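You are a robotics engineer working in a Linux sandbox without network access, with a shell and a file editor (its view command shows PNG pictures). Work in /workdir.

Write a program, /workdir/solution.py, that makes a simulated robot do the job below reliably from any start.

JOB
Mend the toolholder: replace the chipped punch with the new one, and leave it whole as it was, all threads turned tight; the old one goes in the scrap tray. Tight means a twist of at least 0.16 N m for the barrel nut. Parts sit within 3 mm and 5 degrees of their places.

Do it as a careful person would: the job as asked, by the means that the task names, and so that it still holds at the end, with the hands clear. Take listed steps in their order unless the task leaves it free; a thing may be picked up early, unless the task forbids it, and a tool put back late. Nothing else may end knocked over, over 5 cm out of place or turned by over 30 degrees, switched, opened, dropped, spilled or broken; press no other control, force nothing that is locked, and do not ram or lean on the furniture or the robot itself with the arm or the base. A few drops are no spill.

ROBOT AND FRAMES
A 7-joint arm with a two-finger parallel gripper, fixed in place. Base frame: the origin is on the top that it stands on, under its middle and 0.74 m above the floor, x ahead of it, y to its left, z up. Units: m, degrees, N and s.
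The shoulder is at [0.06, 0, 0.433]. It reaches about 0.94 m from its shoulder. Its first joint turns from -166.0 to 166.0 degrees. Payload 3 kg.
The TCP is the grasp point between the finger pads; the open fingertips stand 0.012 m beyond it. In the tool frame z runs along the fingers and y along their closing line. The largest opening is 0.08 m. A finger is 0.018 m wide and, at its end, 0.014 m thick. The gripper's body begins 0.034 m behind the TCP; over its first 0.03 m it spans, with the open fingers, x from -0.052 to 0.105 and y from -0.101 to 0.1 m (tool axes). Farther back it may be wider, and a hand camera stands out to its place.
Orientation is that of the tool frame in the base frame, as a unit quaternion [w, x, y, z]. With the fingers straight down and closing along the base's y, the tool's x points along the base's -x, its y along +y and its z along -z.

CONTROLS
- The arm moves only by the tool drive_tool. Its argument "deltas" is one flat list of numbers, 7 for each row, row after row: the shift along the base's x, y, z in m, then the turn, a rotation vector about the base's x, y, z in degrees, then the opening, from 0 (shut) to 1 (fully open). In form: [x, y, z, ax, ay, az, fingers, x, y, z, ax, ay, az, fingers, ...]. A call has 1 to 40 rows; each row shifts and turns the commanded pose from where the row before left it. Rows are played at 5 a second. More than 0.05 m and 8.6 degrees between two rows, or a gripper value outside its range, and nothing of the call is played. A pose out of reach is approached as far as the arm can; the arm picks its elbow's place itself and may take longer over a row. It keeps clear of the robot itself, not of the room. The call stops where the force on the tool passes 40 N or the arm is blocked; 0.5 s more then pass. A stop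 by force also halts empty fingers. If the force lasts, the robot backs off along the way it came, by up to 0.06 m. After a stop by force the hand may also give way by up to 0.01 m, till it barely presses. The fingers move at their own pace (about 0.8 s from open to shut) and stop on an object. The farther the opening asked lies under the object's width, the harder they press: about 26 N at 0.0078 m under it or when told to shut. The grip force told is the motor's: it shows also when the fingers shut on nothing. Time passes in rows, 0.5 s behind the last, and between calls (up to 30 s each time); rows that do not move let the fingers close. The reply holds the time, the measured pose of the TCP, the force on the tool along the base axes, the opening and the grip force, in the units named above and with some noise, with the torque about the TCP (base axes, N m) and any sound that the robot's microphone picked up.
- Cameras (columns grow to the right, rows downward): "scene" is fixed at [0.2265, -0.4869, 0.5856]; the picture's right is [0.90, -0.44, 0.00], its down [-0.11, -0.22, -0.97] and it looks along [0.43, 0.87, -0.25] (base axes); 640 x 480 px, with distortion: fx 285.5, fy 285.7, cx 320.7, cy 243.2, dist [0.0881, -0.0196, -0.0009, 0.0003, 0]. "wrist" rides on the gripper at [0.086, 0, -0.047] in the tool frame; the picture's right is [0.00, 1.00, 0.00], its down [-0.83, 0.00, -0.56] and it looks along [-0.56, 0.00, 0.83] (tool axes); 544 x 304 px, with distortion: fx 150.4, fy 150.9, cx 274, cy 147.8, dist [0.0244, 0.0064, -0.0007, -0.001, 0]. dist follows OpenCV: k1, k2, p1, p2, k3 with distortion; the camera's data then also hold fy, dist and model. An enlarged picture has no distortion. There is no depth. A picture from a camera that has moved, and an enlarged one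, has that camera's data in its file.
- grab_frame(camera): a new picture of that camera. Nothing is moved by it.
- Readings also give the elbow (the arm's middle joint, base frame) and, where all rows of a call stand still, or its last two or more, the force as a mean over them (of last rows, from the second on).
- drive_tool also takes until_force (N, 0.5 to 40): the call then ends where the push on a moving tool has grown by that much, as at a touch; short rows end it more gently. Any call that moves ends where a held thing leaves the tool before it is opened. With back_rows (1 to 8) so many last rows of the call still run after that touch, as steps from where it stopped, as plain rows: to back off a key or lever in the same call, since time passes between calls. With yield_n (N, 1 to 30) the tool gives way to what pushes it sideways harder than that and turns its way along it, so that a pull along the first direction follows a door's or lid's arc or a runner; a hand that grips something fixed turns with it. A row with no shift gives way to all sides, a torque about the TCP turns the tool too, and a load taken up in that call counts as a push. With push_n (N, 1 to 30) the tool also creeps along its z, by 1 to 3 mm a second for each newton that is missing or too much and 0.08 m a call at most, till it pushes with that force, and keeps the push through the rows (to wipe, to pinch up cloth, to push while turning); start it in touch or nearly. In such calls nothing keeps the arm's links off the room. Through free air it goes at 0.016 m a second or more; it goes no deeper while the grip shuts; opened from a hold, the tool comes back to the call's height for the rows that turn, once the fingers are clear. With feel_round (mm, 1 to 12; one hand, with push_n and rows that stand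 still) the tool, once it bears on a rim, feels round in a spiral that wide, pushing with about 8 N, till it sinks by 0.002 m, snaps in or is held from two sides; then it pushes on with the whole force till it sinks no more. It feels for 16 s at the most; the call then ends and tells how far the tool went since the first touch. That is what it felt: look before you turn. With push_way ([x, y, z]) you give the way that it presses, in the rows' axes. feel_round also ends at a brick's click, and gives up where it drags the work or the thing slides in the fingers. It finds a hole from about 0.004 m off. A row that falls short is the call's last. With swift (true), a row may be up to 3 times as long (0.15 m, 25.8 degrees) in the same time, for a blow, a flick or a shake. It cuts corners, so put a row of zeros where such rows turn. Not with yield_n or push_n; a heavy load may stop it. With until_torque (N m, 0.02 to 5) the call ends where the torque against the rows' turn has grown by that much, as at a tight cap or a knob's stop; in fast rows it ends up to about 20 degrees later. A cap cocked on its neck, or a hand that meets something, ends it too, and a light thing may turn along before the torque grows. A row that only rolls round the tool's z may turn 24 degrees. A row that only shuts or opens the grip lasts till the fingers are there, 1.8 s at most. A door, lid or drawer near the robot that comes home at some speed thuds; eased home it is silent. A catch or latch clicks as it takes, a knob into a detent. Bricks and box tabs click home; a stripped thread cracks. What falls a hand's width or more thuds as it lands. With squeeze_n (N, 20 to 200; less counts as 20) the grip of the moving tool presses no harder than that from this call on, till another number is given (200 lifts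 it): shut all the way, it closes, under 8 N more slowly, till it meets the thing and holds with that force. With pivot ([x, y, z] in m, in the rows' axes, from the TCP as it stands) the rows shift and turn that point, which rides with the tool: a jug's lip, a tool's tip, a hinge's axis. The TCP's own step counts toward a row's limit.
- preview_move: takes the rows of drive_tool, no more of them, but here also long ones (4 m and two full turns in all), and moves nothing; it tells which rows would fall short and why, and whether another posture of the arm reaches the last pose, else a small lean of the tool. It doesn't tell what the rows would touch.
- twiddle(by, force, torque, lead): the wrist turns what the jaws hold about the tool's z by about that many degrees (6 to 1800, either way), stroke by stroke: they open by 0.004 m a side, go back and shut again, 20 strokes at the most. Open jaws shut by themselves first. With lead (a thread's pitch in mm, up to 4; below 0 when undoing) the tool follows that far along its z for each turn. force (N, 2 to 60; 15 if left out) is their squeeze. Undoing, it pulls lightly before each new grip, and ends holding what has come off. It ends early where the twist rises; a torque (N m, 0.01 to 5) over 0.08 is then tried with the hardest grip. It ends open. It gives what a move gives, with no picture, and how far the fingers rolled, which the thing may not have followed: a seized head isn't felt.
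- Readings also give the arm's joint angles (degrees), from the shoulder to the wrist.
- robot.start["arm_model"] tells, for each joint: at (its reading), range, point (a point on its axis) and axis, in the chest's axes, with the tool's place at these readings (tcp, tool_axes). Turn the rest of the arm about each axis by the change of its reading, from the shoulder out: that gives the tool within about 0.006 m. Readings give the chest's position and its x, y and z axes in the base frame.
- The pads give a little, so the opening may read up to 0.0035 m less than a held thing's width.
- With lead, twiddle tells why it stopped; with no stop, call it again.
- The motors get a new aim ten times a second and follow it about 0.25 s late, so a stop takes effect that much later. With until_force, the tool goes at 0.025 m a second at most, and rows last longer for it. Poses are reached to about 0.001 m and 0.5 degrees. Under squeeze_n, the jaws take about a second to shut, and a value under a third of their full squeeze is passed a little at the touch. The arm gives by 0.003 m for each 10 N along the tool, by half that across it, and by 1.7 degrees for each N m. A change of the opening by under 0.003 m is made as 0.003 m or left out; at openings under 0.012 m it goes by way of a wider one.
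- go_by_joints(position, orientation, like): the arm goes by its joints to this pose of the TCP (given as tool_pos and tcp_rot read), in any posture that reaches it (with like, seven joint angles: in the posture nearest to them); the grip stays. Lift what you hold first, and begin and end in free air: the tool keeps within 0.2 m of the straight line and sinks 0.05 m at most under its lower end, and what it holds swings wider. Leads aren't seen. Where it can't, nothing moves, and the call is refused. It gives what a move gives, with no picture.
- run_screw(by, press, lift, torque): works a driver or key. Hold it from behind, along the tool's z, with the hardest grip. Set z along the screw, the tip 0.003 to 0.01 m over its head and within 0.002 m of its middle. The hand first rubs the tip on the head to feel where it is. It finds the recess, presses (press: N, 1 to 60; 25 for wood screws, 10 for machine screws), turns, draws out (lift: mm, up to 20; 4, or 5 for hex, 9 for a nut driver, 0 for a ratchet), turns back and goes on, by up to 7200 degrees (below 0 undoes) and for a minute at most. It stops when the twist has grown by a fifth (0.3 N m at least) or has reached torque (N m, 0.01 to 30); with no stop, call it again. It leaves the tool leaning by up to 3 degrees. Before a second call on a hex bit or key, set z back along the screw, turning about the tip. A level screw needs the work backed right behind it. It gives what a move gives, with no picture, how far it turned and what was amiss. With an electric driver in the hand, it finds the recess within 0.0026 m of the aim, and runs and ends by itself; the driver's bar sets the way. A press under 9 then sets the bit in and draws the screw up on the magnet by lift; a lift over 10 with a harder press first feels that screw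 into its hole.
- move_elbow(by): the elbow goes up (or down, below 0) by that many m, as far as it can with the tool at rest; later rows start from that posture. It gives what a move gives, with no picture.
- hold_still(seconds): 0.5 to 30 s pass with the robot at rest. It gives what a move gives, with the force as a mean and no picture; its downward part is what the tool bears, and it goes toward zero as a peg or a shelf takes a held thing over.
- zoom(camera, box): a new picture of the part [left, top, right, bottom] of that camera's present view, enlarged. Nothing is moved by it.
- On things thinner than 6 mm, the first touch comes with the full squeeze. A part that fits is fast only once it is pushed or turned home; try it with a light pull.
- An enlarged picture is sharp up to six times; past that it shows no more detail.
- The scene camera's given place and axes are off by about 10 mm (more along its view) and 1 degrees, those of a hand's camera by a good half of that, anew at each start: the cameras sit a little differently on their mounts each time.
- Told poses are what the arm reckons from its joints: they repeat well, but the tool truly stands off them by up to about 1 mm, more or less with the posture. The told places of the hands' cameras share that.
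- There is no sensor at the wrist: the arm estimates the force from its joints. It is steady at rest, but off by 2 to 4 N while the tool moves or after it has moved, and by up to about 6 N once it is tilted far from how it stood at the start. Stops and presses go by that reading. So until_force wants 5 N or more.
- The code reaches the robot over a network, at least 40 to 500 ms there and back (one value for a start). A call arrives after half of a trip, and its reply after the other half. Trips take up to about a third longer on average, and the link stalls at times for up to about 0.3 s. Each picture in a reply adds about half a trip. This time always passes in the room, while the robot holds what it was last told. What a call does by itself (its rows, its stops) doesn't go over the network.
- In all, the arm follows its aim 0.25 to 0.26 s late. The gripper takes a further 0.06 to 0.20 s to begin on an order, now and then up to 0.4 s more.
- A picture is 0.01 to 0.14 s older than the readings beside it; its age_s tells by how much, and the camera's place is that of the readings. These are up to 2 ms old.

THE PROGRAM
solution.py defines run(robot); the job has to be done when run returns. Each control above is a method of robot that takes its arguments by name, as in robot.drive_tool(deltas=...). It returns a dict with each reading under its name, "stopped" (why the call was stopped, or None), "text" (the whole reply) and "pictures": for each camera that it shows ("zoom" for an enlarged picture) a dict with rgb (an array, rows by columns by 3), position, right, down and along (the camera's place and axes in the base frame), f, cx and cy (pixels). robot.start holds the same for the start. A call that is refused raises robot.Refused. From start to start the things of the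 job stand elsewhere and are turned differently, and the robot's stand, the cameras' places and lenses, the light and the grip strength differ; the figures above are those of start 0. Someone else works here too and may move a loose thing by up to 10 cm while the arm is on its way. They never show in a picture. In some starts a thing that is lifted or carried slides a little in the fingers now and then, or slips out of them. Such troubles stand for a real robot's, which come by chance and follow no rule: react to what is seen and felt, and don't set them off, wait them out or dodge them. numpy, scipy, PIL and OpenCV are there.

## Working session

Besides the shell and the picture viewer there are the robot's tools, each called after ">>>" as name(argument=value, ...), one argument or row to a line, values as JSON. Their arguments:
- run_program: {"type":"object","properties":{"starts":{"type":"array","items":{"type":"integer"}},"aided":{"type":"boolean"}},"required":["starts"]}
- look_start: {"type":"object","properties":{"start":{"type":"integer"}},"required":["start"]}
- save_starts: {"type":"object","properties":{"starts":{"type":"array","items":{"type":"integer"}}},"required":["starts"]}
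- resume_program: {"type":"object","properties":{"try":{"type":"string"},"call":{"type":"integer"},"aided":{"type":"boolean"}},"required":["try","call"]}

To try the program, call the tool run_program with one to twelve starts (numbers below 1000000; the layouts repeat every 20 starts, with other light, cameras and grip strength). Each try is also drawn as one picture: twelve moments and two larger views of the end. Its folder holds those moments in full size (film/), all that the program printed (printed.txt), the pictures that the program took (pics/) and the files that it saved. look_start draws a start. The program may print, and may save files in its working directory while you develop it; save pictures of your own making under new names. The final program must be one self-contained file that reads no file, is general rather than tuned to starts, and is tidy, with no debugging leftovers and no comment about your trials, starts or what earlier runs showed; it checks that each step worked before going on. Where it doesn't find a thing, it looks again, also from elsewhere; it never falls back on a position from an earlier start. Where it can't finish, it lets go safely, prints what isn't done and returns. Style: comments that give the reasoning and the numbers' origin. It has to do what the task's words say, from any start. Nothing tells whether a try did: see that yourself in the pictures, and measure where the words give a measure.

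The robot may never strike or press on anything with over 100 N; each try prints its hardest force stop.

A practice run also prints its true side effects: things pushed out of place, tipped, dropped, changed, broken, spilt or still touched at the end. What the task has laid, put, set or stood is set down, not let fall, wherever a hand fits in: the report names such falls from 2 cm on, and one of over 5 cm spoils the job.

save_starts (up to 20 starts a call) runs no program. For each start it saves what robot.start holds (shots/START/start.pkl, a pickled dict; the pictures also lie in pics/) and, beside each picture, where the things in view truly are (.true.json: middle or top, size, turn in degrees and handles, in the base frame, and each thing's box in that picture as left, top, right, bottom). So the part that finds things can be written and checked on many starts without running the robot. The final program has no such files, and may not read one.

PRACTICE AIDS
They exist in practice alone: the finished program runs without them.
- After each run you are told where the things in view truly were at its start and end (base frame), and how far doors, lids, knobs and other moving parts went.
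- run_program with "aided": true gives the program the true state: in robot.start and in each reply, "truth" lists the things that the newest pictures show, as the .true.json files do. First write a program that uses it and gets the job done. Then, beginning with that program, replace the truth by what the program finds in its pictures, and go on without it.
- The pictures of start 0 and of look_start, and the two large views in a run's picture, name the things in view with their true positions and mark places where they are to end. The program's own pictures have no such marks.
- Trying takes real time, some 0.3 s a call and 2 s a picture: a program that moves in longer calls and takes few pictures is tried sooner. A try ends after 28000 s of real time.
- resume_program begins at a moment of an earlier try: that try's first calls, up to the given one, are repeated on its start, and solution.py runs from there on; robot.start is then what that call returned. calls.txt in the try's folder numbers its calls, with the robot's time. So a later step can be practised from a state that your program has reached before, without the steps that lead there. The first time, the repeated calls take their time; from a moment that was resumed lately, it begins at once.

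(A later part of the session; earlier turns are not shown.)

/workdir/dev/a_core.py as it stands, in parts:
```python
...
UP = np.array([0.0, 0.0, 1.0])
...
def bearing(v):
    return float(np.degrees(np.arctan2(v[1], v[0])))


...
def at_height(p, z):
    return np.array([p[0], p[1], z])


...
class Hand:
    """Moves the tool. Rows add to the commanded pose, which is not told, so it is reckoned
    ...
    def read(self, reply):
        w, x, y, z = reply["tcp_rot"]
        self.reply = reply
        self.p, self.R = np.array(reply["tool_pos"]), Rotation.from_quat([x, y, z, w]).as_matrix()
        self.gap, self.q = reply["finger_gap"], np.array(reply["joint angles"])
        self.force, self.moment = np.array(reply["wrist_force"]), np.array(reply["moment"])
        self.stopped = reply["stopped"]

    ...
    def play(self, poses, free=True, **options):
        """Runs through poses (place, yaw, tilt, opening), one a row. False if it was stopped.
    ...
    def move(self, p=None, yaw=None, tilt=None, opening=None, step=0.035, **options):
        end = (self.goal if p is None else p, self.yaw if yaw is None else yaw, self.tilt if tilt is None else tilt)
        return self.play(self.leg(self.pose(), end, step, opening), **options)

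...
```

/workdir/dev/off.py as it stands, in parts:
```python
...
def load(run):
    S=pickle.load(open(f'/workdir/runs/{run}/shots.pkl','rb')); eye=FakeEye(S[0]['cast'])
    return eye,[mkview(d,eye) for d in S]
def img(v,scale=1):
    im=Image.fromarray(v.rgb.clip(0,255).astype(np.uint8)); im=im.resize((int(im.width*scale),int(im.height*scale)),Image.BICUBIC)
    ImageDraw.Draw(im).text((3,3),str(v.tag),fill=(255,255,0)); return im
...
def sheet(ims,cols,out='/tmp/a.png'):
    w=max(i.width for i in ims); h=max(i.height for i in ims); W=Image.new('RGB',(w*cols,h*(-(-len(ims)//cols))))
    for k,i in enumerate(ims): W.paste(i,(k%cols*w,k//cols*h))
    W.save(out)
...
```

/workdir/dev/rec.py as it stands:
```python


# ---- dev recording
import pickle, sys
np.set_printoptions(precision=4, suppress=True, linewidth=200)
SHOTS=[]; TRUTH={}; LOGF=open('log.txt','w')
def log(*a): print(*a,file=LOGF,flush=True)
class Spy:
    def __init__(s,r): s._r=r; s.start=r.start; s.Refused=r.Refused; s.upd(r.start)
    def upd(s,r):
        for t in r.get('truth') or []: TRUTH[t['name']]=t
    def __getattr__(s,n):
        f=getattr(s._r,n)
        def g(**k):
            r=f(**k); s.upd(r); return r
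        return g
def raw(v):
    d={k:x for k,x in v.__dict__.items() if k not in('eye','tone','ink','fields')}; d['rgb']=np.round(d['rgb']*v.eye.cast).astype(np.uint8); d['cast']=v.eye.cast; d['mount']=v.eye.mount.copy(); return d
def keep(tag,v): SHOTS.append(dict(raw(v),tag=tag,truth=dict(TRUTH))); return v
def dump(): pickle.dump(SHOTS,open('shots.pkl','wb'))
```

>>> resume_program(
  try="009_start2",
  call=106,
  aided=true,
)

```text
start 2: the program crashed; ended at 190 s after 0 calls; force stops 0; side effects: none; picture: runs/011_start2/film.png
truly, at the start (base frame, m): new punch middle [0.294, 0.747, 0.05], turned 47.0 degrees; stripper nose middle [0.184, 0.587, 0.088], turned 45.0 degrees; barrel nut middle [0.184, 0.587, 0.06], turned 45.0 degrees; chipped punch middle [0.184, 0.587, 0.071], turned 45.0 degrees; unit scrap top [0.378, 0.601, 0.004], turned 33.0 degrees; scrap tray middle [0.378, 0.601, 0.014], turned 33.0 degrees
truly, at the end (base frame, m): new punch middle [0.294, 0.747, 0.05], turned 47.0 degrees; punch collar middle [0.114, 0.461, 0.007], turned 45.0 degrees; stripper spring middle [0.071, 0.517, 0.012], turned 45.0 degrees; stripper nose middle [0.029, 0.559, 0.011], turned 45.0 degrees; barrel nut middle [-0.02, 0.425, 0.029], turned 109.0 degrees; chipped punch middle [0.184, 0.587, 0.071], turned 45.0 degrees; unit scrap top [0.378, 0.601, 0.004], turned 33.0 degrees; scrap tray middle [0.378, 0.601, 0.014], turned 33.0 degrees; leaflet middle [0.041, 0.789, 0.133], turned 39.0 degrees; punch block middle [0.31, 0.764, 0.011], turned 47.0 degrees
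Traceback (most recent call last):
  File "solution.py", line 567, in run
    robot=Spy(robot); h=Hand(robot); eye=Eye(robot,h); T=TRUTH
                                         ~~~^^^^^^^^^
  File "solution.py", line 373, in __init__
    picture = robot.start["pictures"]["wrist"]
              ~~~~~~~~~~~~~~~~~~~~~~~^^^^^^^^^
KeyError: 'wrist'
```

```bash
cd /workdir && python3 - <<'E'
s=open('dev/rec.py').read()
s=s.replace("s.Refused=r.Refused; s.upd(r.start)","s.Refused=r.Refused; s.upd(r.start); 'wrist' in r.start['pictures'] or s.start['pictures'].update(s.grab_frame(camera='wrist')['pictures'])")
open('dev/rec.py','w').write(s)
E
cat dev/a_core.py dev/b_vision.py dev/b2_fit.py dev/rec.py dev/e6.py > solution.py
```

```text
(no output)
```

>>> resume_program(
  try="009_start2",
  call=106,
  aided=true,
)

```text
start 2: the program ran to its end; ended at 337 s after 91 calls; force stops 0; side effects: unit barrel is still touched; picture: runs/012_start2/film.png
truly, at the start (base frame, m): new punch middle [0.294, 0.747, 0.05], turned 47.0 degrees; stripper nose middle [0.184, 0.587, 0.088], turned 45.0 degrees; barrel nut middle [0.184, 0.587, 0.06], turned 45.0 degrees; chipped punch middle [0.184, 0.587, 0.071], turned 45.0 degrees; unit scrap top [0.378, 0.601, 0.004], turned 33.0 degrees; scrap tray middle [0.378, 0.601, 0.014], turned 33.0 degrees
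truly, at the end (base frame, m): new punch middle [0.184, 0.587, 0.071], turned 46.0 degrees; punch collar middle [0.184, 0.587, 0.046], turned 44.0 degrees; stripper spring middle [0.183, 0.587, 0.065], turned 44.0 degrees; stripper nose middle [0.184, 0.587, 0.087], turned 45.0 degrees; barrel nut middle [0.184, 0.587, 0.066], turned 170.0 degrees; chipped punch middle [0.372, 0.607, 0.011], turned -83.0 degrees; unit scrap top [0.378, 0.601, 0.004], turned 33.0 degrees; scrap tray middle [0.378, 0.601, 0.014], turned 33.0 degrees; punch block middle [0.31, 0.764, 0.011], turned 47.0 degrees; leaflet middle [0.041, 0.789, 0.133], turned 39.0 degrees
```

```bash
cd /workdir && cut -c1-250 runs/012_start2/log.txt; cat > /tmp/v3.py <<'E'
exec(open('/workdir/dev/off.py').read())
import sys
eye,V=load(sys.argv[1]); want=sys.argv[3:]
print([v.tag for v in V])
sheet([img(v) for v in V if v.tag in want or not want],int(sys.argv[2]))
E
python3 /tmp/v3.py 012_start2 3 'old held' 'over tray' 'in tray' 'tray after' 'new held' 'new over' 'new seated' 'collar over' 'collar seated' 'spring over' 'nose after' 'nut seated'
```

```text
0.06787328073209263 -50.0 45
over old t 196.5 err [ 1.4 -0.4 -0.1] p [0.1835 0.5864 0.1499] F [-0.2  0.6  1.2] M [-0.14 -0.02  0.08] gap 0.0355 q [ 51.  37.  24. 119.  82.  25.  41.]  
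old gripped t 200.1 err [1.1 0.1 0.5] p [0.1832 0.5869 0.0815] F [ 1.1  0.8 -2.1] M [0.22 0.22 0.11] gap 0.0115 q [ 51.  48.  24. 112.  86.  23.  32.]  
inhand old [-0.5163  0.1969 -0.7077] 0.10423381839016344 0.7450980392156863
      chipped punch [0.183, 0.586, 0.151] 46.0 0 [0.111, 0.191]
(0.008604847557248328, 183.0, -20)
over tray t 211.7 err [1.2 0.4 0.8] p [0.3838 0.6007 0.0848] F [ 1.4 -0.9  0.6] M [ 0.1  -0.01  0.09] gap 0.0115 q [  32.   67.   35.   77.  -20.   57. -118.]  
      chipped punch [0.375, 0.6, 0.081] -85.0 65 [0.055, 0.107]
in tray t 216.3 err [0.6 0.6 1.5] p [0.3832 0.6009 0.0325] F [ 0.8 -0.6  2.1] M [0.24 0.2  0.13] gap 0.0115 q [  34.   73.   33.   72.  -21.   55. -119.]  
      chipped punch [0.374, 0.6, 0.028] -85.0 65 [0.003, 0.054]
let go t 217.9 err [ 0.2 -0.6 -0.7] p [0.3828 0.5997 0.0303] F [ 0.8 -0.3 -1.1] M [0.06 0.15 0.08] gap 0.0303 q [  34.   73.   33.   72.  -21.   55. -119.]  
      chipped punch [0.372, 0.607, 0.011] -83.0 93 [-0.003, 0.026]
locate new [0.2921 0.7468] 0.8553846153846154
at new t 225.6 err [-1.   0.2  0.6] p [0.2911 0.747  0.0676] F [ 0.3 -1.2 -0.8] M [0.13 0.   0.07] gap 0.0355 q [ 65.  81.  18.  42. -21.  60. -56.]  
new gripped t 226.9 err [0.7 0.3 0.1] p [0.2928 0.7471 0.0671] F [ 0.2 -0.2 -0.6] M [0.06 0.06 0.05] gap 0.0115 q [ 65.  81.  18.  43. -21.  59. -56.]  
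inhand new [-0.6244 -0.0949  0.5701] -0.6780200467136154 0.9030303030303031
new over t 232.6 err [-0.1 -0.3 -1. ] p [0.1837 0.586  0.1027] F [ 1.2  0.4 -2. ] M [-0.01  0.16  0.1 ] gap 0.0115 q [ 59.  43.  18. 112. -25.  28. -41.]  
new slid t 234.4 err [-0.1 -0.   0.3] p [0.1837 0.5863 0.092 ] F [ 0.7  2.  -1.3] M [-0.03  0.16  0.18] gap 0.0115 q [ 59.  44.  18. 112. -26.  27. -40.]  
new seated t 236.5 err [0. 0. 0.] p [0.1838 0.5868 0.0881] F [0.2 1.  1.3] M [0.06 0.13 0.05] gap 0.0115 q [ 59.  45.  17. 112. -26.  27. -40.] stopped in row 7: the force on the tool changed by as much a 
   foot at [-0.1093  0.4902 30.4505]
      new punch [0.184, 0.587, 0.071] 47.0 0 [0.031, 0.111]
locate collar [0.1123 0.4608] 0.9058823529411765
at collar t 249.5 err [0.6 0.1 0.4] p [0.1129 0.4609 0.0154] F [ 0. -1.  0.] M [0.15 0.04 0.07] gap 0.0448 q [ 50.  50.  23. 126. 101.  27.   4.]  
collar gripped t 250.8 err [0.  0.5 0.3] p [0.1123 0.4613 0.0153] F [ 1.1 -0.4  1.6] M [0.07 0.07 0.13] gap 0.0296 q [ 50.  50.  23. 126. 101.  27.   4.]  
inhand collar [-0.3661 -0.4889  1.0112] -0.06409196209631318 0.8941798941798942
collar over t 256.7 err [0.3 0.2 0.2] p [0.183  0.5876 0.1335] F [ 0.6 -0.8 -0.5] M [-0.02  0.08 -0.12] gap 0.0296 q [ 52.  40.  21. 116.  71.  31.  43.]  
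collar slid t 261.7 err [-0.7 -0.2  0.1] p [0.182  0.5872 0.0584] F [0.8 0.  0.6] M [0.   0.2  0.16] gap 0.0296 q [ 52.  51.  21. 109.  73.  28.  36.]  
collar seated t 264.5 err [0. 0. 0.] p [0.1823 0.5872 0.0542] F [1.4 0.  0.9] M [-0.07  0.26  0.19] gap 0.0296 q [ 52.  52.  21. 109.  73.  28.  36.] stopped in row 9: the force on the tool changed by as much a 
   foot at [-0.4697 -0.1808 37.9262]
      punch collar [0.183, 0.587, 0.046] 45.0 0 [0.039, 0.053]
      new punch [0.183, 0.587, 0.071] 46.0 0 [0.031, 0.111]
locate spring [0.0696 0.5171] 0.9340659340659341
at spring t 277.3 err [-0.1 -0.2 -0.4] p [0.0695 0.5169 0.0216] F [ 0.2  1.1 -0.8] M [-0.09  0.1   0.21] gap 0.0396 q [ 75.  47.   9. 123. -33.  12. -22.]  
spring gripped t 278.7 err [-0.3  0.   0.5] p [0.0693 0.5171 0.0225] F [0.2 0.  0.7] M [0.18 0.04 0.09] gap 0.0255 q [ 74.  47.  10. 123. -32.  13. -22.]  
inhand spring [ 0.2512  0.8974 -0.141 ] -0.0668129160346603 0.9166666666666666
spring over t 284.6 err [0.2 0.8 0.1] p [0.1824 0.5883 0.1395] F [ 0.7  1.1 -2.1] M [0.07 0.1  0.13] gap 0.0255 q [ 57.  38.  20. 114. -24.  32. -41.]  
spring slid t 289.0 err [-0.1 -0.1 -0.4] p [0.1821 0.5874 0.078 ] F [ 0.  -0.5 -1.1] M [ 0.16 -0.03  0.18] gap 0.0255 q [ 61.  46.  16. 110. -25.  27. -40.]  
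spring seated t 291.1 err [0. 0. 0.] p [0.182  0.588  0.0768] F [ 1.2  0.1 -0.5] M [0.11 0.07 0.16] gap 0.0255 q [ 61.  46.  16. 110. -25.  27. -40.] stopped in row 7: the force on the tool changed by as much a 
   foot at [-0.2318  0.3672 54.4449]
      stripper spring [0.183, 0.587, 0.065] 45.0 0 [0.053, 0.077]
      new punch [0.183, 0.587, 0.071] 46.0 0 [0.031, 0.111]
locate nose [0.0274 0.5591] 0.8361858190709046
at nose t 299.9 err [ 0.1 -0.2  0.3] p [0.0275 0.5589 0.0183] F [ 0.5  0.4 -0.6] M [0.25 0.12 0.19] gap 0.0396 q [ 77.  51.  12. 114. -33.  18. -19.]  
nose gripped t 301.3 err [ 0.  -0.4  0.3] p [0.0274 0.5587 0.0183] F [ 0.4  0.6 -0.4] M [0.22 0.19 0.12] gap 0.0196 q [ 77.  51.  12. 114. -32.  18. -19.]  
inhand nose [0.0551 1.1902 0.2622] -2.886183920586889 0.601063829787234
nose over t 307.4 err [-0.2 -1.1 -0.5] p [0.1834 0.5855 0.135 ] F [ 1.  -0.7 -2.4] M [0.06 0.14 0.23] gap 0.0196 q [ 55.  39.  22. 115. -23.  29. -43.]  
nose slid t 310.6 err [ 0.1  0.4 -0. ] p [0.1837 0.587  0.0985] F [ 0.1  0.3 -0.1] M [0.19 0.03 0.17] gap 0.0196 q [ 57.  44.  19. 113. -25.  26. -42.]  
nose seated t 313.1 err [0. 0. 0.] p [0.1838 0.5873 0.0954] F [-0.3  0.1 -1. ] M [-0.04  0.01  0.19] gap 0.0196 q [ 57.  44.  19. 113. -25.  26. -42.] stopped in row 9: the force on the tool changed by as much a 
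   foot at [ 0.094   0.675  76.8829]
      stripper nose [0.184, 0.587, 0.088] 45.0 0 [0.077, 0.098]
      new punch [0.184, 0.587, 0.071] 46.0 0 [0.031, 0.111]
locate nut [-0.0213  0.4245] 0.8862433862433863
at nut t 321.8 err [ 0.2  0.3 -0.4] p [-0.0211  0.4248  0.0506] F [ 0.8  0.6 -0.3] M [0.06 0.04 0.2 ] gap 0.0596 q [ 86.  37.   6. 139. -43.   5.  -1.]  
nut gripped t 323.3 err [-0.1 -0.4  0.8] p [-0.0214  0.4241  0.0518] F [1.4 1.3 0. ] M [-0.04  0.27  0.07] gap 0.0418 q [ 87.  37.   6. 140. -44.   5.  -0.]  
inhand nut [-1.0623 -0.1215 -0.0924] -0.2496070203791858 0.7068965517241379
nut over t 330.0 err [ 0.   0.5 -0.4] p [0.1836 0.5871 0.1683] F [ 0.   1.  -2.2] M [0.06 0.07 0.07] gap 0.0418 q [ 46.  38.  32. 114. -32.  37. -96.]  
nut slid t 335.2 err [-0.6 -0.2  0.5] p [0.183  0.5864 0.0927] F [ 0.4 -0.9 -2.2] M [0.24 0.09 0.11] gap 0.0418 q [ 50.  47.  26. 111. -38.  31. -92.]  
nut seated t 337.1 err [0. 0. 0.] p [0.1829 0.5868 0.0891] F [ 0.  -0.2 -3.7] M [ 0.01  0.01 -0.03] gap 0.0418 q [ 51.  48.  26. 110. -38.  31. -92.] stopped in row 6: the force on the tool changed by as much a 
   foot at [-0.6542  0.3025 37.3985]
      barrel nut [0.184, 0.587, 0.066] 170.0 0 [0.037, 0.094]
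      new punch [0.184, 0.587, 0.071] 46.0 0 [0.031, 0.111]
['old held', 'over tray', 'in tray', 'tray after', 'new at', 'new held', 'new over', 'new seated', 'new after', 'collar at', 'collar held', 'collar over', 'collar seated', 'collar after', 'spring at', 'spring held', 'spring over', 'spring seated', 'spring after', 'nose at', 'nose held', 'nose over', 'nose seated', 'nose after', 'nut at', 'nut held', 'nut over', 'nut seated']
```

View /tmp/a.png

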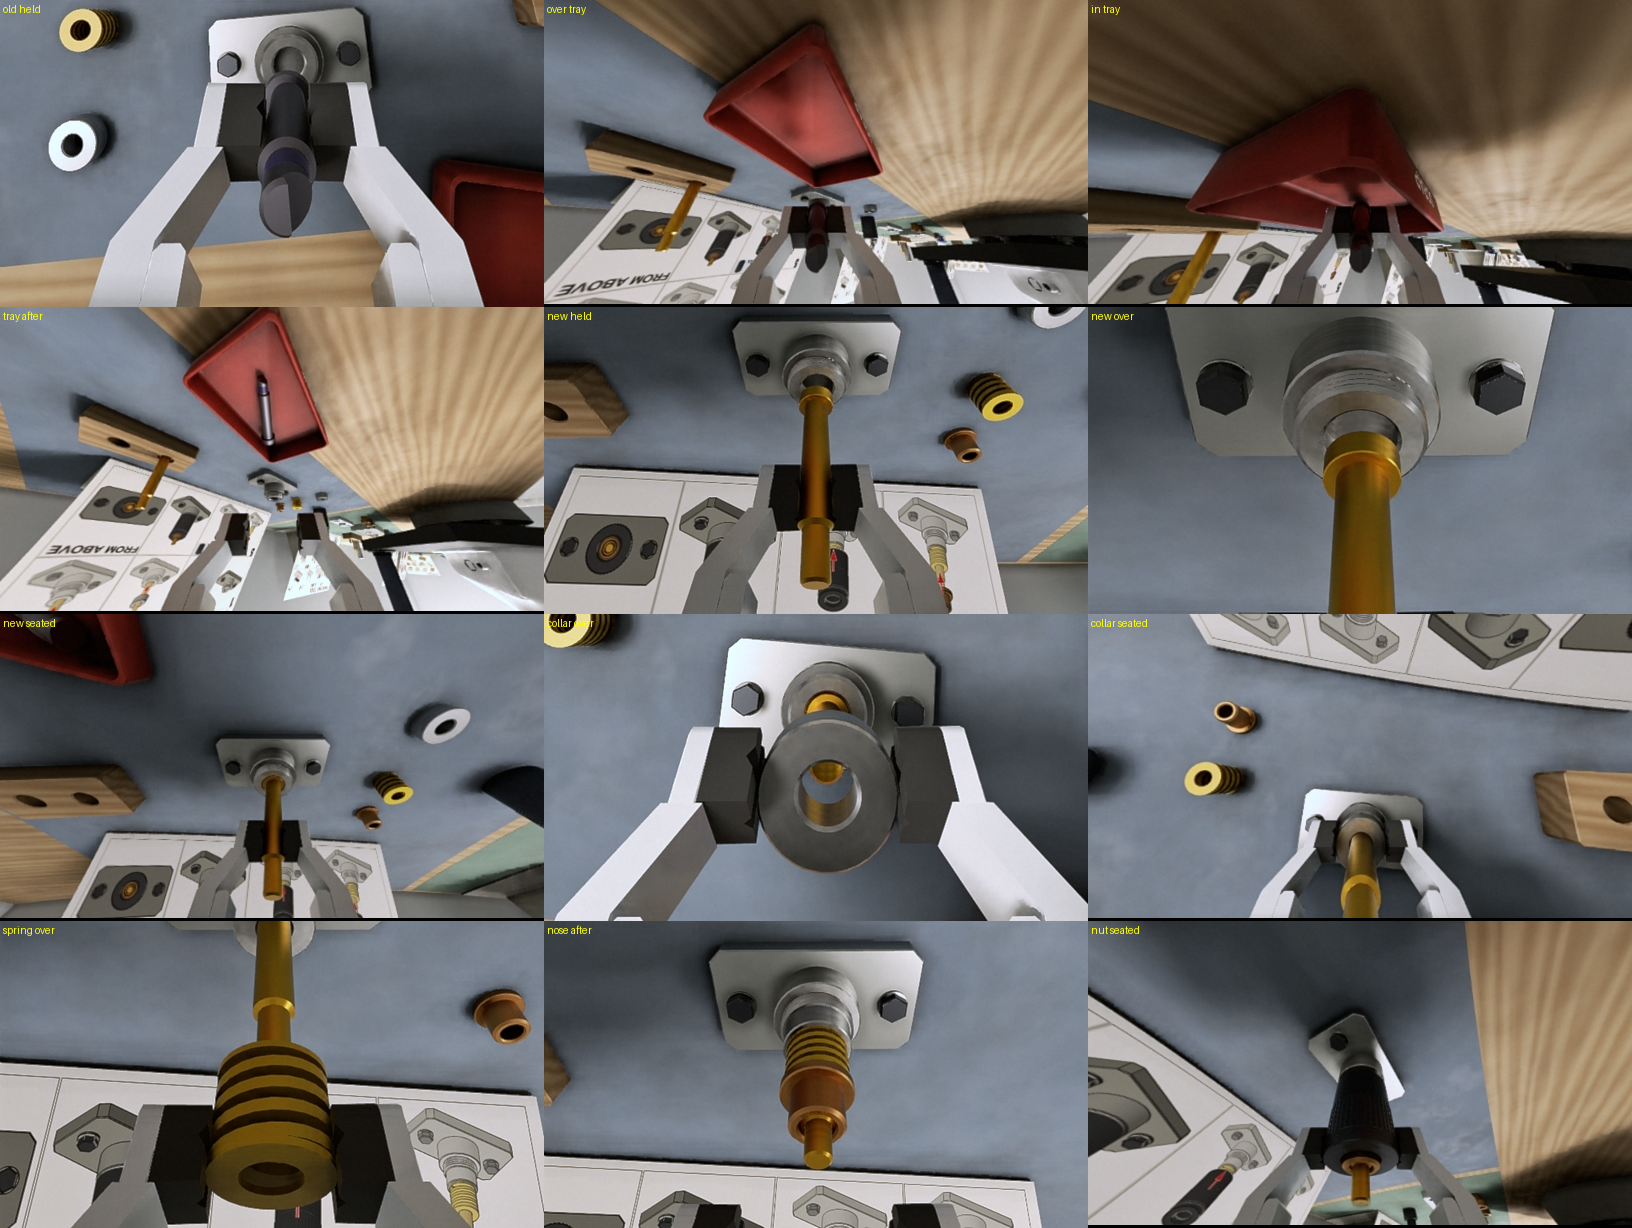

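```bash
cd /workdir && tail -2 runs/012_start2/calls.txt && cat > dev/e7.py <<'E'
def run(robot):
    robot=Spy(robot); h=Hand(robot); T=TRUTH
    def show(tag):
        t=robot.grab_frame(camera='wrist') if 0 else None
        n=T.get('barrel nut',{})
        log(tag,'t',h.reply['clock'],'p',h.p,'yaw %.1f'%(bearing(h.R[:,1])-90),'F',h.force,'M',h.moment,'gap',h.gap,(h.stopped or '')[:90], h.reply.get('sound',''),n.get('yaw'),n.get('foot_top_z'))
    log(T['barrel nut'])
    Y=135; P=h.p.copy(); P[:2]=[0.1830,0.5868]; z0=P[2]; turned=0
    for s in range(14):
        y0=h.yaw; slow=turned>1000
        rows=[(at_height(P,z0-0.002*(turned+y0-y)/360),y,0,0) for y in np.linspace(y0,Y-60,31 if slow else 7)[1:]]
        ok=h.play(rows,free=False,until_torque=0.25); turned+=y0-h.yaw; robot.grab_frame(camera='wrist'); show('stroke %d'%turned)
        if not ok:
            log(h.reply['text'])
            h.read(robot.hold_still(seconds=1)); show('still')
            if turned>1000: break
            continue
        p0=h.goal
        h.play([(p0,h.yaw,0,0.052)]+[(p0,y,0,0.052) for y in np.linspace(Y-60,Y+60,7)[1:]]+[(p0,Y+60,0,0.052),(p0,Y+60,0,0.0)],free=False); show(' back')
    log(T['barrel nut'])
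E
cat dev/a_core.py dev/b_vision.py dev/b2_fit.py dev/rec.py dev/e7.py > solution.py
```

```text
196 337.1 s drive_tool
197 337.3 s grab_frame
```

>>> resume_program(
  try="012_start2",
  call=197,
  aided=true,
)

```text
start 2: the program ran to its end; ended at 390 s after 27 calls; force stops 0; side effects: unit barrel is still touched; picture: runs/013_start2/film.png
truly, at the start (base frame, m): new punch middle [0.294, 0.747, 0.05], turned 47.0 degrees; stripper nose middle [0.184, 0.587, 0.088], turned 45.0 degrees; barrel nut middle [0.184, 0.587, 0.06], turned 45.0 degrees; chipped punch middle [0.184, 0.587, 0.071], turned 45.0 degrees; unit scrap top [0.378, 0.601, 0.004], turned 33.0 degrees; scrap tray middle [0.378, 0.601, 0.014], turned 33.0 degrees
truly, at the end (base frame, m): new punch middle [0.184, 0.587, 0.071], turned 46.0 degrees; stripper nose middle [0.184, 0.587, 0.087], turned 45.0 degrees; barrel nut middle [0.184, 0.587, 0.06], turned -127.0 degrees; chipped punch middle [0.372, 0.607, 0.011], turned -83.0 degrees; unit scrap top [0.378, 0.601, 0.004], turned 33.0 degrees; scrap tray middle [0.378, 0.601, 0.014], turned 33.0 degrees; punch block middle [0.31, 0.764, 0.011], turned 47.0 degrees; leaflet middle [0.041, 0.789, 0.133], turned 39.0 degrees
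```

```bash
cd /workdir && cut -c1-700 runs/013_start2/log.txt
```

```text
{'name': 'barrel nut', 'centre': [0.184, 0.587, 0.066], 'size': [0.042, 0.042, 0.057], 'yaw': 170.0, 'tilt': 0, 'foot_top_z': [0.037, 0.094]}
stroke 120 t 340.0 p [0.1834 0.5871 0.0882] yaw 74.9 F [ 1.2  1.  -3.9] M [-0.02  0.17  0.15] gap 0.0418   49.0 [0.036, 0.093]
 back t 344.1 p [0.1832 0.5868 0.0885] yaw -164.9 F [ 0.5  0.5 -1.5] M [ 0.01  0.12 -0.04] gap 0.0418   50.0 [0.036, 0.093]
stroke 240 t 346.7 p [0.1833 0.5869 0.0878] yaw 74.7 F [ 0.6  0.1 -0.1] M [0.2  0.13 0.1 ] gap 0.0418   -71.0 [0.036, 0.093]
 back t 350.6 p [0.1836 0.5869 0.0883] yaw -164.9 F [-0.4  0.6  0.1] M [0.07 0.05 0.06] gap 0.0418   -71.0 [0.036, 0.093]
stroke 360 t 352.4 p [0.183  0.5868 0.0876] yaw 74.6 F [ 0.3  0.3 -0.8] M [-0.09  0.04  0.12] gap 0.0418   169.0 [0.035, 0.092]
 back t 356.6 p [0.1834 0.5872 0.0879] yaw -165.1 F [ 1.6  0.2 -0.6] M [0.04 0.19 0.1 ] gap 0.0418   169.0 [0.035, 0.092]
stroke 480 t 358.4 p [0.183  0.5868 0.0872] yaw 74.9 F [-1.  -0.3 -0.6] M [-0.04 -0.07  0.11] gap 0.0418   49.0 [0.034, 0.091]
 back t 362.5 p [0.1829 0.5868 0.0865] yaw -165.1 F [ 0.1 -0.4 -1. ] M [ 0.08 -0.01  0.1 ] gap 0.0418   49.0 [0.034, 0.091]
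stroke 600 t 364.3 p [0.1833 0.5872 0.0856] yaw 74.7 F [-1.5  3.6 -1.5] M [0.07 0.18 0.17] gap 0.0418   -71.0 [0.034, 0.091]
 back t 368.2 p [0.1835 0.5871 0.0866] yaw -164.9 F [ 0.4 -1.2  1.9] M [-0.02  0.05 -0.01] gap 0.0418   -70.0 [0.034, 0.091]
stroke 720 t 370.5 p [0.1833 0.5868 0.086 ] yaw 75.0 F [-0.3  0.2  0.6] M [0.06 0.07 0.1 ] gap 0.0418   170.0 [0.033, 0.09]
 back t 374.4 p [0.1833 0.587  0.0858] yaw -165.3 F [ 1.   0.9 -0.7] M [-0.04  0.19  0.06] gap 0.0418   169.0 [0.033, 0.09]
stroke 840 t 377.0 p [0.183  0.587  0.0852] yaw 74.9 F [-0.4  0.7 -0.7] M [ 0.06 -0.02  0.04] gap 0.0418   50.0 [0.032, 0.089]
 back t 380.6 p [0.1835 0.5871 0.0848] yaw -165.1 F [ 1.  -0.5 -0.8] M [0.19 0.17 0.01] gap 0.0418   50.0 [0.032, 0.089]
stroke 960 t 382.5 p [0.183  0.5864 0.084 ] yaw 74.9 F [-2.5  0.1 -0.2] M [-0.12 -0.09  0.1 ] gap 0.0418   -70.0 [0.032, 0.089]
 back t 386.8 p [0.1829 0.5868 0.0844] yaw -165.1 F [ 0.   0.7 -0.5] M [ 0.08  0.03 -0.07] gap 0.0418   -70.0 [0.032, 0.089]
stroke 1017 t 388.6 p [0.183  0.5869 0.0841] yaw -222.3 F [-0.2  0.3 -0.8] M [0.09 0.   0.11] gap 0.0418 stopped in row 4: the torque grew by the amount asked; the commanded pose is now the measu  -127.0 [0.031, 0.088]
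clock: 388.6
tool_pos: [0.183, 0.5869, 0.0841]
tcp_rot: [0.0, 0.932, -0.361, 0.001]
wrist_force: [-0.2, 0.3, -0.8]
moment: [0.09, 0.0, 0.11]
finger_gap: 0.0418
grip_force: 25.3
joint angles: [59.6, 45.6, 17.1, 110.8, -27.2, 27.6, -41.3]
elbow: [0.1811, 0.2548, 0.5979]
joints allow a turn about the tool's z of: [210.0, -190.0]
chest position: [-0.0001, 0.0, 0.433]
chest axes: [[1.0, 0.0, 0.0], [0.0, 1.0, 0.0], [0.0, 0.0, 1.0]]
stopped in row 4: the torque grew by the amount asked; the commanded pose is now the measured one
still t 390.4 p [0.183  0.5869 0.0841] yaw -222.3 F [ 0.1  0.  -0.6] M [0.06 0.03 0.07] gap 0.0418   -127.0 [0.031, 0.088]
{'name': 'barrel nut', 'centre': [0.184, 0.587, 0.06], 'size': [0.042, 0.042, 0.057], 'yaw': -127.0, 'tilt': 0, 'foot_top_z': [0.031, 0.088]}
```

```bash
cd /workdir && tail -1 runs/013_start2/calls.txt && cat > dev/e8.py <<'E'
def run(robot):
    robot=Spy(robot); h=Hand(robot); T=TRUTH
    def show(tag):
        n=T.get('barrel nut',{})
        log(tag,'yaw %.1f'%(bearing(h.R[:,1])-90),'q7',h.q[6],'Fz',h.force[2],'Mz',h.moment[2],(h.stopped or '')[:50], h.reply.get('sound',''),n.get('yaw'))
    y0=h.yaw
    for d in list(np.arange(1,25,2))+list(np.arange(24,-40,-2)):
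        h.play([(h.goal,y0+d,0,0)]*3,free=False); 
        if d%4==0: robot.grab_frame(camera='wrist')
        show('%d'%d)
        if h.reply.get('sound'): break
E
cat dev/a_core.py dev/b_vision.py dev/b2_fit.py dev/rec.py dev/e8.py > solution.py
```

```text
224 390.4 s hold_still
```

>>> resume_program(
  try="013_start2",
  call=224,
  aided=true,
)

```text
start 2: the program ran to its end; ended at 448 s after 61 calls; force stops 0; side effects: unit barrel is still touched; picture: runs/014_start2/film.png
truly, at the start (base frame, m): new punch middle [0.294, 0.747, 0.05], turned 47.0 degrees; stripper nose middle [0.184, 0.587, 0.088], turned 45.0 degrees; barrel nut middle [0.184, 0.587, 0.06], turned 45.0 degrees; chipped punch middle [0.184, 0.587, 0.071], turned 45.0 degrees; unit scrap top [0.378, 0.601, 0.004], turned 33.0 degrees; scrap tray middle [0.378, 0.601, 0.014], turned 33.0 degrees
truly, at the end (base frame, m): new punch middle [0.184, 0.587, 0.071], turned 46.0 degrees; stripper nose middle [0.184, 0.587, 0.087], turned 45.0 degrees; barrel nut middle [0.184, 0.587, 0.06], turned -166.0 degrees; chipped punch middle [0.372, 0.607, 0.011], turned -83.0 degrees; unit scrap top [0.378, 0.601, 0.004], turned 33.0 degrees; scrap tray middle [0.378, 0.601, 0.014], turned 33.0 degrees; punch block middle [0.31, 0.764, 0.011], turned 47.0 degrees; leaflet middle [0.041, 0.789, 0.133], turned 39.0 degrees
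```

```bash
cd /workdir && cut -c1-200 runs/014_start2/log.txt
```

```text
1 yaw -221.6 q7 -42.0 Fz -0.3 Mz 0.04   -127.0
3 yaw -219.9 q7 -43.4 Fz -0.6 Mz 0.07   -125.0
5 yaw -217.4 q7 -45.4 Fz -0.1 Mz 0.05   -123.0
7 yaw -215.7 q7 -46.9 Fz -1.5 Mz 0.23   -121.0
9 yaw -213.6 q7 -48.7 Fz -0.1 Mz 0.06   -119.0
11 yaw -211.6 q7 -50.3 Fz -1.6 Mz 0.15   -117.0
13 yaw -209.9 q7 -51.7 Fz -0.2 Mz 0.09   -115.0
15 yaw -207.7 q7 -53.6 Fz -1.3 Mz -0.02   -113.0
17 yaw -205.7 q7 -55.4 Fz -1.1 Mz 0.0   -111.0
19 yaw -203.7 q7 -56.9 Fz 0.2 Mz 0.04   -109.0
21 yaw -201.5 q7 -58.8 Fz 0.2 Mz 0.06   -107.0
23 yaw -199.8 q7 -60.2 Fz -0.7 Mz 0.03   -105.0
24 yaw -198.8 q7 -61.0 Fz 0.4 Mz 0.0   -104.0
22 yaw -200.6 q7 -59.5 Fz -0.9 Mz 0.12   -106.0
20 yaw -202.4 q7 -58.0 Fz -0.5 Mz 0.2   -107.0
18 yaw -204.6 q7 -56.2 Fz -0.6 Mz 0.12   -110.0
16 yaw -206.5 q7 -54.6 Fz -0.2 Mz 0.09   -111.0
14 yaw -208.6 q7 -52.7 Fz -0.4 Mz 0.17   -114.0
12 yaw -210.7 q7 -50.9 Fz -1.4 Mz -0.03   -116.0
10 yaw -212.5 q7 -49.4 Fz -0.3 Mz -0.04   -118.0
8 yaw -214.3 q7 -47.8 Fz -1.7 Mz 0.08   -119.0
6 yaw -216.6 q7 -45.9 Fz -0.7 Mz 0.07   -122.0
4 yaw -218.6 q7 -44.2 Fz -0.3 Mz 0.16   -124.0
2 yaw -220.9 q7 -42.4 Fz -1.1 Mz 0.04   -126.0
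0 yaw -222.6 q7 -40.9 Fz -0.5 Mz 0.16   -128.0
-2 yaw -224.3 q7 -39.4 Fz -0.5 Mz 0.14   -129.0
-4 yaw -226.7 q7 -37.4 Fz -0.1 Mz -0.03   -132.0
-6 yaw -228.5 q7 -35.9 Fz -1.3 Mz 0.19   -134.0
-8 yaw -230.7 q7 -34.1 Fz -1.4 Mz 0.24   -136.0
-10 yaw -232.5 q7 -32.6 Fz -0.3 Mz 0.14   -137.0
-12 yaw -234.6 q7 -30.8 Fz -1.3 Mz -0.03   -140.0
-14 yaw -236.6 q7 -29.1 Fz 0.4 Mz 0.15   -142.0
-16 yaw -238.7 q7 -27.4 Fz 0.9 Mz -0.01   -144.0
-18 yaw -240.5 q7 -25.9 Fz -0.7 Mz 0.07   -146.0
-20 yaw -242.5 q7 -24.2 Fz -0.9 Mz 0.08   -148.0
-22 yaw -244.5 q7 -22.6 Fz -1.5 Mz 0.09   -150.0
-24 yaw -246.7 q7 -20.8 Fz -1.3 Mz 0.0   -152.0
-26 yaw -248.5 q7 -19.3 Fz -0.3 Mz 0.03   -154.0
-28 yaw -250.6 q7 -17.5 Fz -0.6 Mz 0.09   -156.0
-30 yaw -252.6 q7 -15.9 Fz -0.6 Mz 0.11   -158.0
-32 yaw -254.4 q7 -14.4 Fz -1.8 Mz 0.25   -159.0
-34 yaw -256.6 q7 -12.6 Fz -1.2 Mz 0.07   -162.0
-36 yaw -258.4 q7 -11.1 Fz -0.1 Mz 0.17   -163.0
-38 yaw -260.7 q7 -9.3 Fz -1.0 Mz 0.12   -166.0
```

```bash
cd /workdir && tail -1 runs/014_start2/calls.txt && cat > dev/e8.py <<'E'
def run(robot):
    robot=Spy(robot); h=Hand(robot); T=TRUTH
    def show(tag):
        n=T.get('barrel nut',{})
        M=[h.moment[2]]+[robot.hold_still(seconds=0.5)['moment'][2] for _ in range(3)]
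        log(tag,'yaw %.1f'%(bearing(h.R[:,1])-90),'Fz',h.force[2],'Mz',M,'%.2f'%np.mean(M),(h.stopped or '')[:50], h.reply.get('sound',''),n.get('yaw'),n.get('foot_top_z'))
        return np.mean(M)
    p0=h.goal; y0=h.yaw
    h.play([(p0,h.yaw,0,0.052)]+[(p0,y,0,0.052) for y in np.linspace(y0,y0+110,7)[1:]]+[(p0,y0+110,0,0.052),(p0,y0+110,0,0.0)],free=False)
    y0=h.yaw; h.move(yaw=y0-60,free=False); d=-60; m=0
    while d>-200:
        d-=4 if m<0.2 else 2
        h.play([(p0+d/360*0.002*UP,y0+d,0,0)]*2,free=False); m=show('%d'%d)
        if h.reply.get('sound') or m>0.9: break
E
cat dev/a_core.py dev/b_vision.py dev/b2_fit.py dev/rec.py dev/e8.py > solution.py
```

```text
285 447.8 s drive_tool
```

>>> resume_program(
  try="014_start2",
  call=285,
  aided=true,
)

```text
start 2: the program ran to its end; ended at 753 s after 275 calls; force stops 0; side effects: unit barrel is still touched; picture: runs/015_start2/film.png
truly, at the start (base frame, m): new punch middle [0.294, 0.747, 0.05], turned 47.0 degrees; stripper nose middle [0.184, 0.587, 0.088], turned 45.0 degrees; barrel nut middle [0.184, 0.587, 0.06], turned 45.0 degrees; chipped punch middle [0.184, 0.587, 0.071], turned 45.0 degrees; unit scrap top [0.378, 0.601, 0.004], turned 33.0 degrees; scrap tray middle [0.378, 0.601, 0.014], turned 33.0 degrees
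truly, at the end (base frame, m): new punch middle [0.184, 0.587, 0.071], turned 46.0 degrees; stripper nose middle [0.184, 0.587, 0.087], turned 45.0 degrees; barrel nut middle [0.184, 0.587, 0.06], turned 168.0 degrees; chipped punch middle [0.372, 0.607, 0.011], turned -83.0 degrees; unit scrap top [0.378, 0.601, 0.004], turned 33.0 degrees; scrap tray middle [0.378, 0.601, 0.014], turned 33.0 degrees; punch block middle [0.31, 0.764, 0.011], turned 47.0 degrees; leaflet middle [0.041, 0.789, 0.133], turned 39.0 degrees
```

```bash
cd /workdir && cut -c1-200 runs/015_start2/log.txt
```

```text
-64 yaw -214.2 Fz -0.7 Mz [np.float64(0.43), 0.42, 0.43, 0.42] 0.42   168.0 [0.031, 0.088]
-66 yaw -215.9 Fz 0.3 Mz [np.float64(0.45), 0.45, 0.45, 0.43] 0.45   168.0 [0.031, 0.088]
-68 yaw -217.7 Fz -1.5 Mz [np.float64(0.42), 0.44, 0.44, 0.41] 0.43   168.0 [0.031, 0.088]
-70 yaw -219.8 Fz -1.8 Mz [np.float64(0.47), 0.5, 0.46, 0.45] 0.47   168.0 [0.031, 0.088]
-72 yaw -221.9 Fz -1.2 Mz [np.float64(0.39), 0.37, 0.37, 0.35] 0.37   168.0 [0.031, 0.088]
-74 yaw -224.2 Fz -0.5 Mz [np.float64(0.43), 0.41, 0.42, 0.41] 0.42   168.0 [0.031, 0.088]
-76 yaw -226.2 Fz -0.9 Mz [np.float64(0.51), 0.52, 0.51, 0.51] 0.51   168.0 [0.031, 0.088]
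-78 yaw -227.8 Fz -0.1 Mz [np.float64(0.41), 0.4, 0.38, 0.37] 0.39   168.0 [0.031, 0.088]
-80 yaw -229.8 Fz -0.5 Mz [np.float64(0.47), 0.47, 0.47, 0.46] 0.47   168.0 [0.031, 0.088]
-82 yaw -232.0 Fz -1.0 Mz [np.float64(0.35), 0.33, 0.33, 0.32] 0.33   168.0 [0.031, 0.088]
-84 yaw -234.0 Fz -0.9 Mz [np.float64(0.22), 0.22, 0.22, 0.21] 0.22   168.0 [0.031, 0.088]
-86 yaw -236.1 Fz -0.4 Mz [np.float64(0.29), 0.3, 0.28, 0.27] 0.29   168.0 [0.031, 0.088]
-88 yaw -237.7 Fz -0.5 Mz [np.float64(0.6), 0.55, 0.59, 0.56] 0.57   168.0 [0.031, 0.088]
-90 yaw -239.7 Fz -0.9 Mz [np.float64(0.46), 0.48, 0.47, 0.45] 0.46   168.0 [0.031, 0.088]
-92 yaw -242.1 Fz -0.8 Mz [np.float64(0.4), 0.39, 0.36, 0.37] 0.38   168.0 [0.031, 0.088]
-94 yaw -244.1 Fz -0.6 Mz [np.float64(0.33), 0.3, 0.31, 0.32] 0.32   168.0 [0.031, 0.088]
-96 yaw -246.0 Fz -0.7 Mz [np.float64(0.36), 0.31, 0.31, 0.33] 0.33   168.0 [0.031, 0.088]
-98 yaw -248.0 Fz -1.0 Mz [np.float64(0.53), 0.54, 0.54, 0.53] 0.54   168.0 [0.031, 0.088]
-100 yaw -249.6 Fz -0.6 Mz [np.float64(0.53), 0.54, 0.51, 0.5] 0.52   168.0 [0.031, 0.088]
-102 yaw -252.2 Fz -1.7 Mz [np.float64(0.31), 0.27, 0.28, 0.27] 0.28   168.0 [0.031, 0.088]
-104 yaw -254.0 Fz 0.5 Mz [np.float64(0.45), 0.41, 0.42, 0.4] 0.42   168.0 [0.031, 0.088]
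-106 yaw -256.1 Fz -0.4 Mz [np.float64(0.27), 0.26, 0.26, 0.27] 0.27   168.0 [0.031, 0.088]
-108 yaw -257.9 Fz -0.7 Mz [np.float64(0.38), 0.35, 0.36, 0.37] 0.36   168.0 [0.031, 0.088]
-110 yaw -259.8 Fz 0.2 Mz [np.float64(0.65), 0.64, 0.65, 0.67] 0.65   168.0 [0.031, 0.088]
-112 yaw -262.3 Fz -1.0 Mz [np.float64(0.38), 0.36, 0.35, 0.36] 0.36   168.0 [0.031, 0.088]
-114 yaw -264.2 Fz 0.1 Mz [np.float64(0.37), 0.37, 0.35, 0.35] 0.36   168.0 [0.031, 0.088]
-116 yaw -266.1 Fz 0.3 Mz [np.float64(0.31), 0.32, 0.32, 0.32] 0.32   168.0 [0.031, 0.088]
-118 yaw -268.1 Fz -1.5 Mz [np.float64(0.43), 0.43, 0.44, 0.41] 0.43   168.0 [0.031, 0.088]
-120 yaw -269.8 Fz -1.1 Mz [np.float64(0.39), 0.4, 0.39, 0.37] 0.39   168.0 [0.031, 0.088]
-122 yaw 88.1 Fz -0.9 Mz [np.float64(0.43), 0.41, 0.43, 0.39] 0.42   168.0 [0.031, 0.088]
-124 yaw 86.0 Fz 0.5 Mz [np.float64(0.39), 0.41, 0.39, 0.4] 0.40   168.0 [0.031, 0.088]
-126 yaw 83.7 Fz -0.5 Mz [np.float64(0.29), 0.29, 0.28, 0.27] 0.28   168.0 [0.031, 0.088]
-128 yaw 82.3 Fz -0.3 Mz [np.float64(0.61), 0.54, 0.54, 0.56] 0.56   168.0 [0.031, 0.088]
-130 yaw 80.2 Fz -0.1 Mz [np.float64(0.55), 0.55, 0.54, 0.5] 0.54   168.0 [0.031, 0.088]
-132 yaw 77.9 Fz -1.0 Mz [np.float64(0.36), 0.34, 0.33, 0.35] 0.34   168.0 [0.031, 0.088]
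-134 yaw 76.0 Fz 0.2 Mz [np.float64(0.36), 0.36, 0.33, 0.33] 0.35   168.0 [0.031, 0.088]
-136 yaw 74.0 Fz -1.8 Mz [np.float64(0.35), 0.34, 0.34, 0.35] 0.34   168.0 [0.031, 0.088]
-138 yaw 72.2 Fz -0.6 Mz [np.float64(0.46), 0.46, 0.42, 0.44] 0.45   168.0 [0.031, 0.088]
-140 yaw 70.0 Fz -2.1 Mz [np.float64(0.49), 0.47, 0.47, 0.45] 0.47   168.0 [0.031, 0.088]
-142 yaw 68.0 Fz -1.2 Mz [np.float64(0.25), 0.25, 0.23, 0.24] 0.24   168.0 [0.031, 0.088]
-144 yaw 65.7 Fz -0.4 Mz [np.float64(0.32), 0.31, 0.32, 0.31] 0.32   168.0 [0.031, 0.088]
-146 yaw 63.8 Fz -0.4 Mz [np.float64(0.34), 0.29, 0.3, 0.33] 0.32   168.0 [0.031, 0.088]
-148 yaw 62.1 Fz -0.2 Mz [np.float64(0.46), 0.46, 0.45, 0.42] 0.45   168.0 [0.031, 0.088]
-150 yaw 60.1 Fz 0.3 Mz [np.float64(0.41), 0.4, 0.35, 0.38] 0.39   168.0 [0.031, 0.088]
-152 yaw 57.6 Fz -0.1 Mz [np.float64(0.31), 0.3, 0.31, 0.31] 0.31   168.0 [0.031, 0.088]
-154 yaw 55.8 Fz 0.1 Mz [np.float64(0.43), 0.45, 0.43, 0.38] 0.42   168.0 [0.031, 0.088]
-156 yaw 54.1 Fz -1.2 Mz [np.float64(0.44), 0.4, 0.42, 0.43] 0.42   168.0 [0.031, 0.088]
-158 yaw 52.1 Fz 0.0 Mz [np.float64(0.6), 0.59, 0.59, 0.62] 0.60   168.0 [0.031, 0.088]
-160 yaw 50.1 Fz -1.0 Mz [np.float64(0.61), 0.53, 0.54, 0.55] 0.56   168.0 [0.031, 0.088]
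-162 yaw 48.1 Fz 0.5 Mz [np.float64(0.45), 0.41, 0.43, 0.37] 0.42   168.0 [0.031, 0.088]
-164 yaw 46.2 Fz 0.2 Mz [np.float64(0.45), 0.42, 0.42, 0.43] 0.43   168.0 [0.031, 0.088]
-166 yaw 43.7 Fz 0.4 Mz [np.float64(0.19), 0.18, 0.19, 0.15] 0.18   168.0 [0.031, 0.088]
-170 yaw 40.0 Fz 1.1 Mz [np.float64(0.51), 0.45, 0.49, 0.48] 0.48   168.0 [0.031, 0.088]
-172 yaw 37.9 Fz -0.6 Mz [np.float64(0.37), 0.33, 0.32, 0.33] 0.34   168.0 [0.031, 0.088]
-174 yaw 35.9 Fz 0.1 Mz [np.float64(0.29), 0.28, 0.28, 0.26] 0.28   168.0 [0.031, 0.088]
-176 yaw 34.1 Fz -0.5 Mz [np.float64(0.41), 0.41, 0.37, 0.41] 0.40   168.0 [0.031, 0.088]
-178 yaw 32.0 Fz 0.0 Mz [np.float64(0.54), 0.53, 0.51, 0.5] 0.52   168.0 [0.031, 0.088]
-180 yaw 30.3 Fz 1.0 Mz [np.float64(0.49), 0.49, 0.43, 0.46] 0.47   168.0 [0.031, 0.088]
-182 yaw 28.1 Fz -0.3 Mz [np.float64(0.32), 0.3, 0.3, 0.29] 0.30   168.0 [0.031, 0.088]
-184 yaw 25.9 Fz -0.8 Mz [np.float64(0.38), 0.36, 0.37, 0.37] 0.37   168.0 [0.031, 0.088]
-186 yaw 23.9 Fz -1.2 Mz [np.float64(0.43), 0.44, 0.42, 0.4] 0.42   168.0 [0.031, 0.088]
-188 yaw 22.1 Fz 0.7 Mz [np.float64(0.66), 0.67, 0.63, 0.65] 0.65   168.0 [0.031, 0.088]
-190 yaw 20.3 Fz 0.1 Mz [np.float64(0.52), 0.52, 0.51, 0.51] 0.52   168.0 [0.031, 0.088]
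-192 yaw 18.1 Fz 0.4 Mz [np.float64(0.45), 0.42, 0.41, 0.41] 0.42   168.0 [0.031, 0.088]
-194 yaw 15.7 Fz -1.9 Mz [np.float64(0.4), 0.38, 0.39, 0.37] 0.39   168.0 [0.031, 0.088]
-196 yaw 13.9 Fz 0.6 Mz [np.float64(0.23), 0.22, 0.19, 0.19] 0.21   168.0 [0.031, 0.088]
-198 yaw 12.3 Fz -0.3 Mz [np.float64(0.57), 0.56, 0.54, 0.54] 0.55   168.0 [0.031, 0.088]
-200 yaw 10.0 Fz -0.5 Mz [np.float64(0.59), 0.6, 0.56, 0.59] 0.58   168.0 [0.031, 0.088]
```

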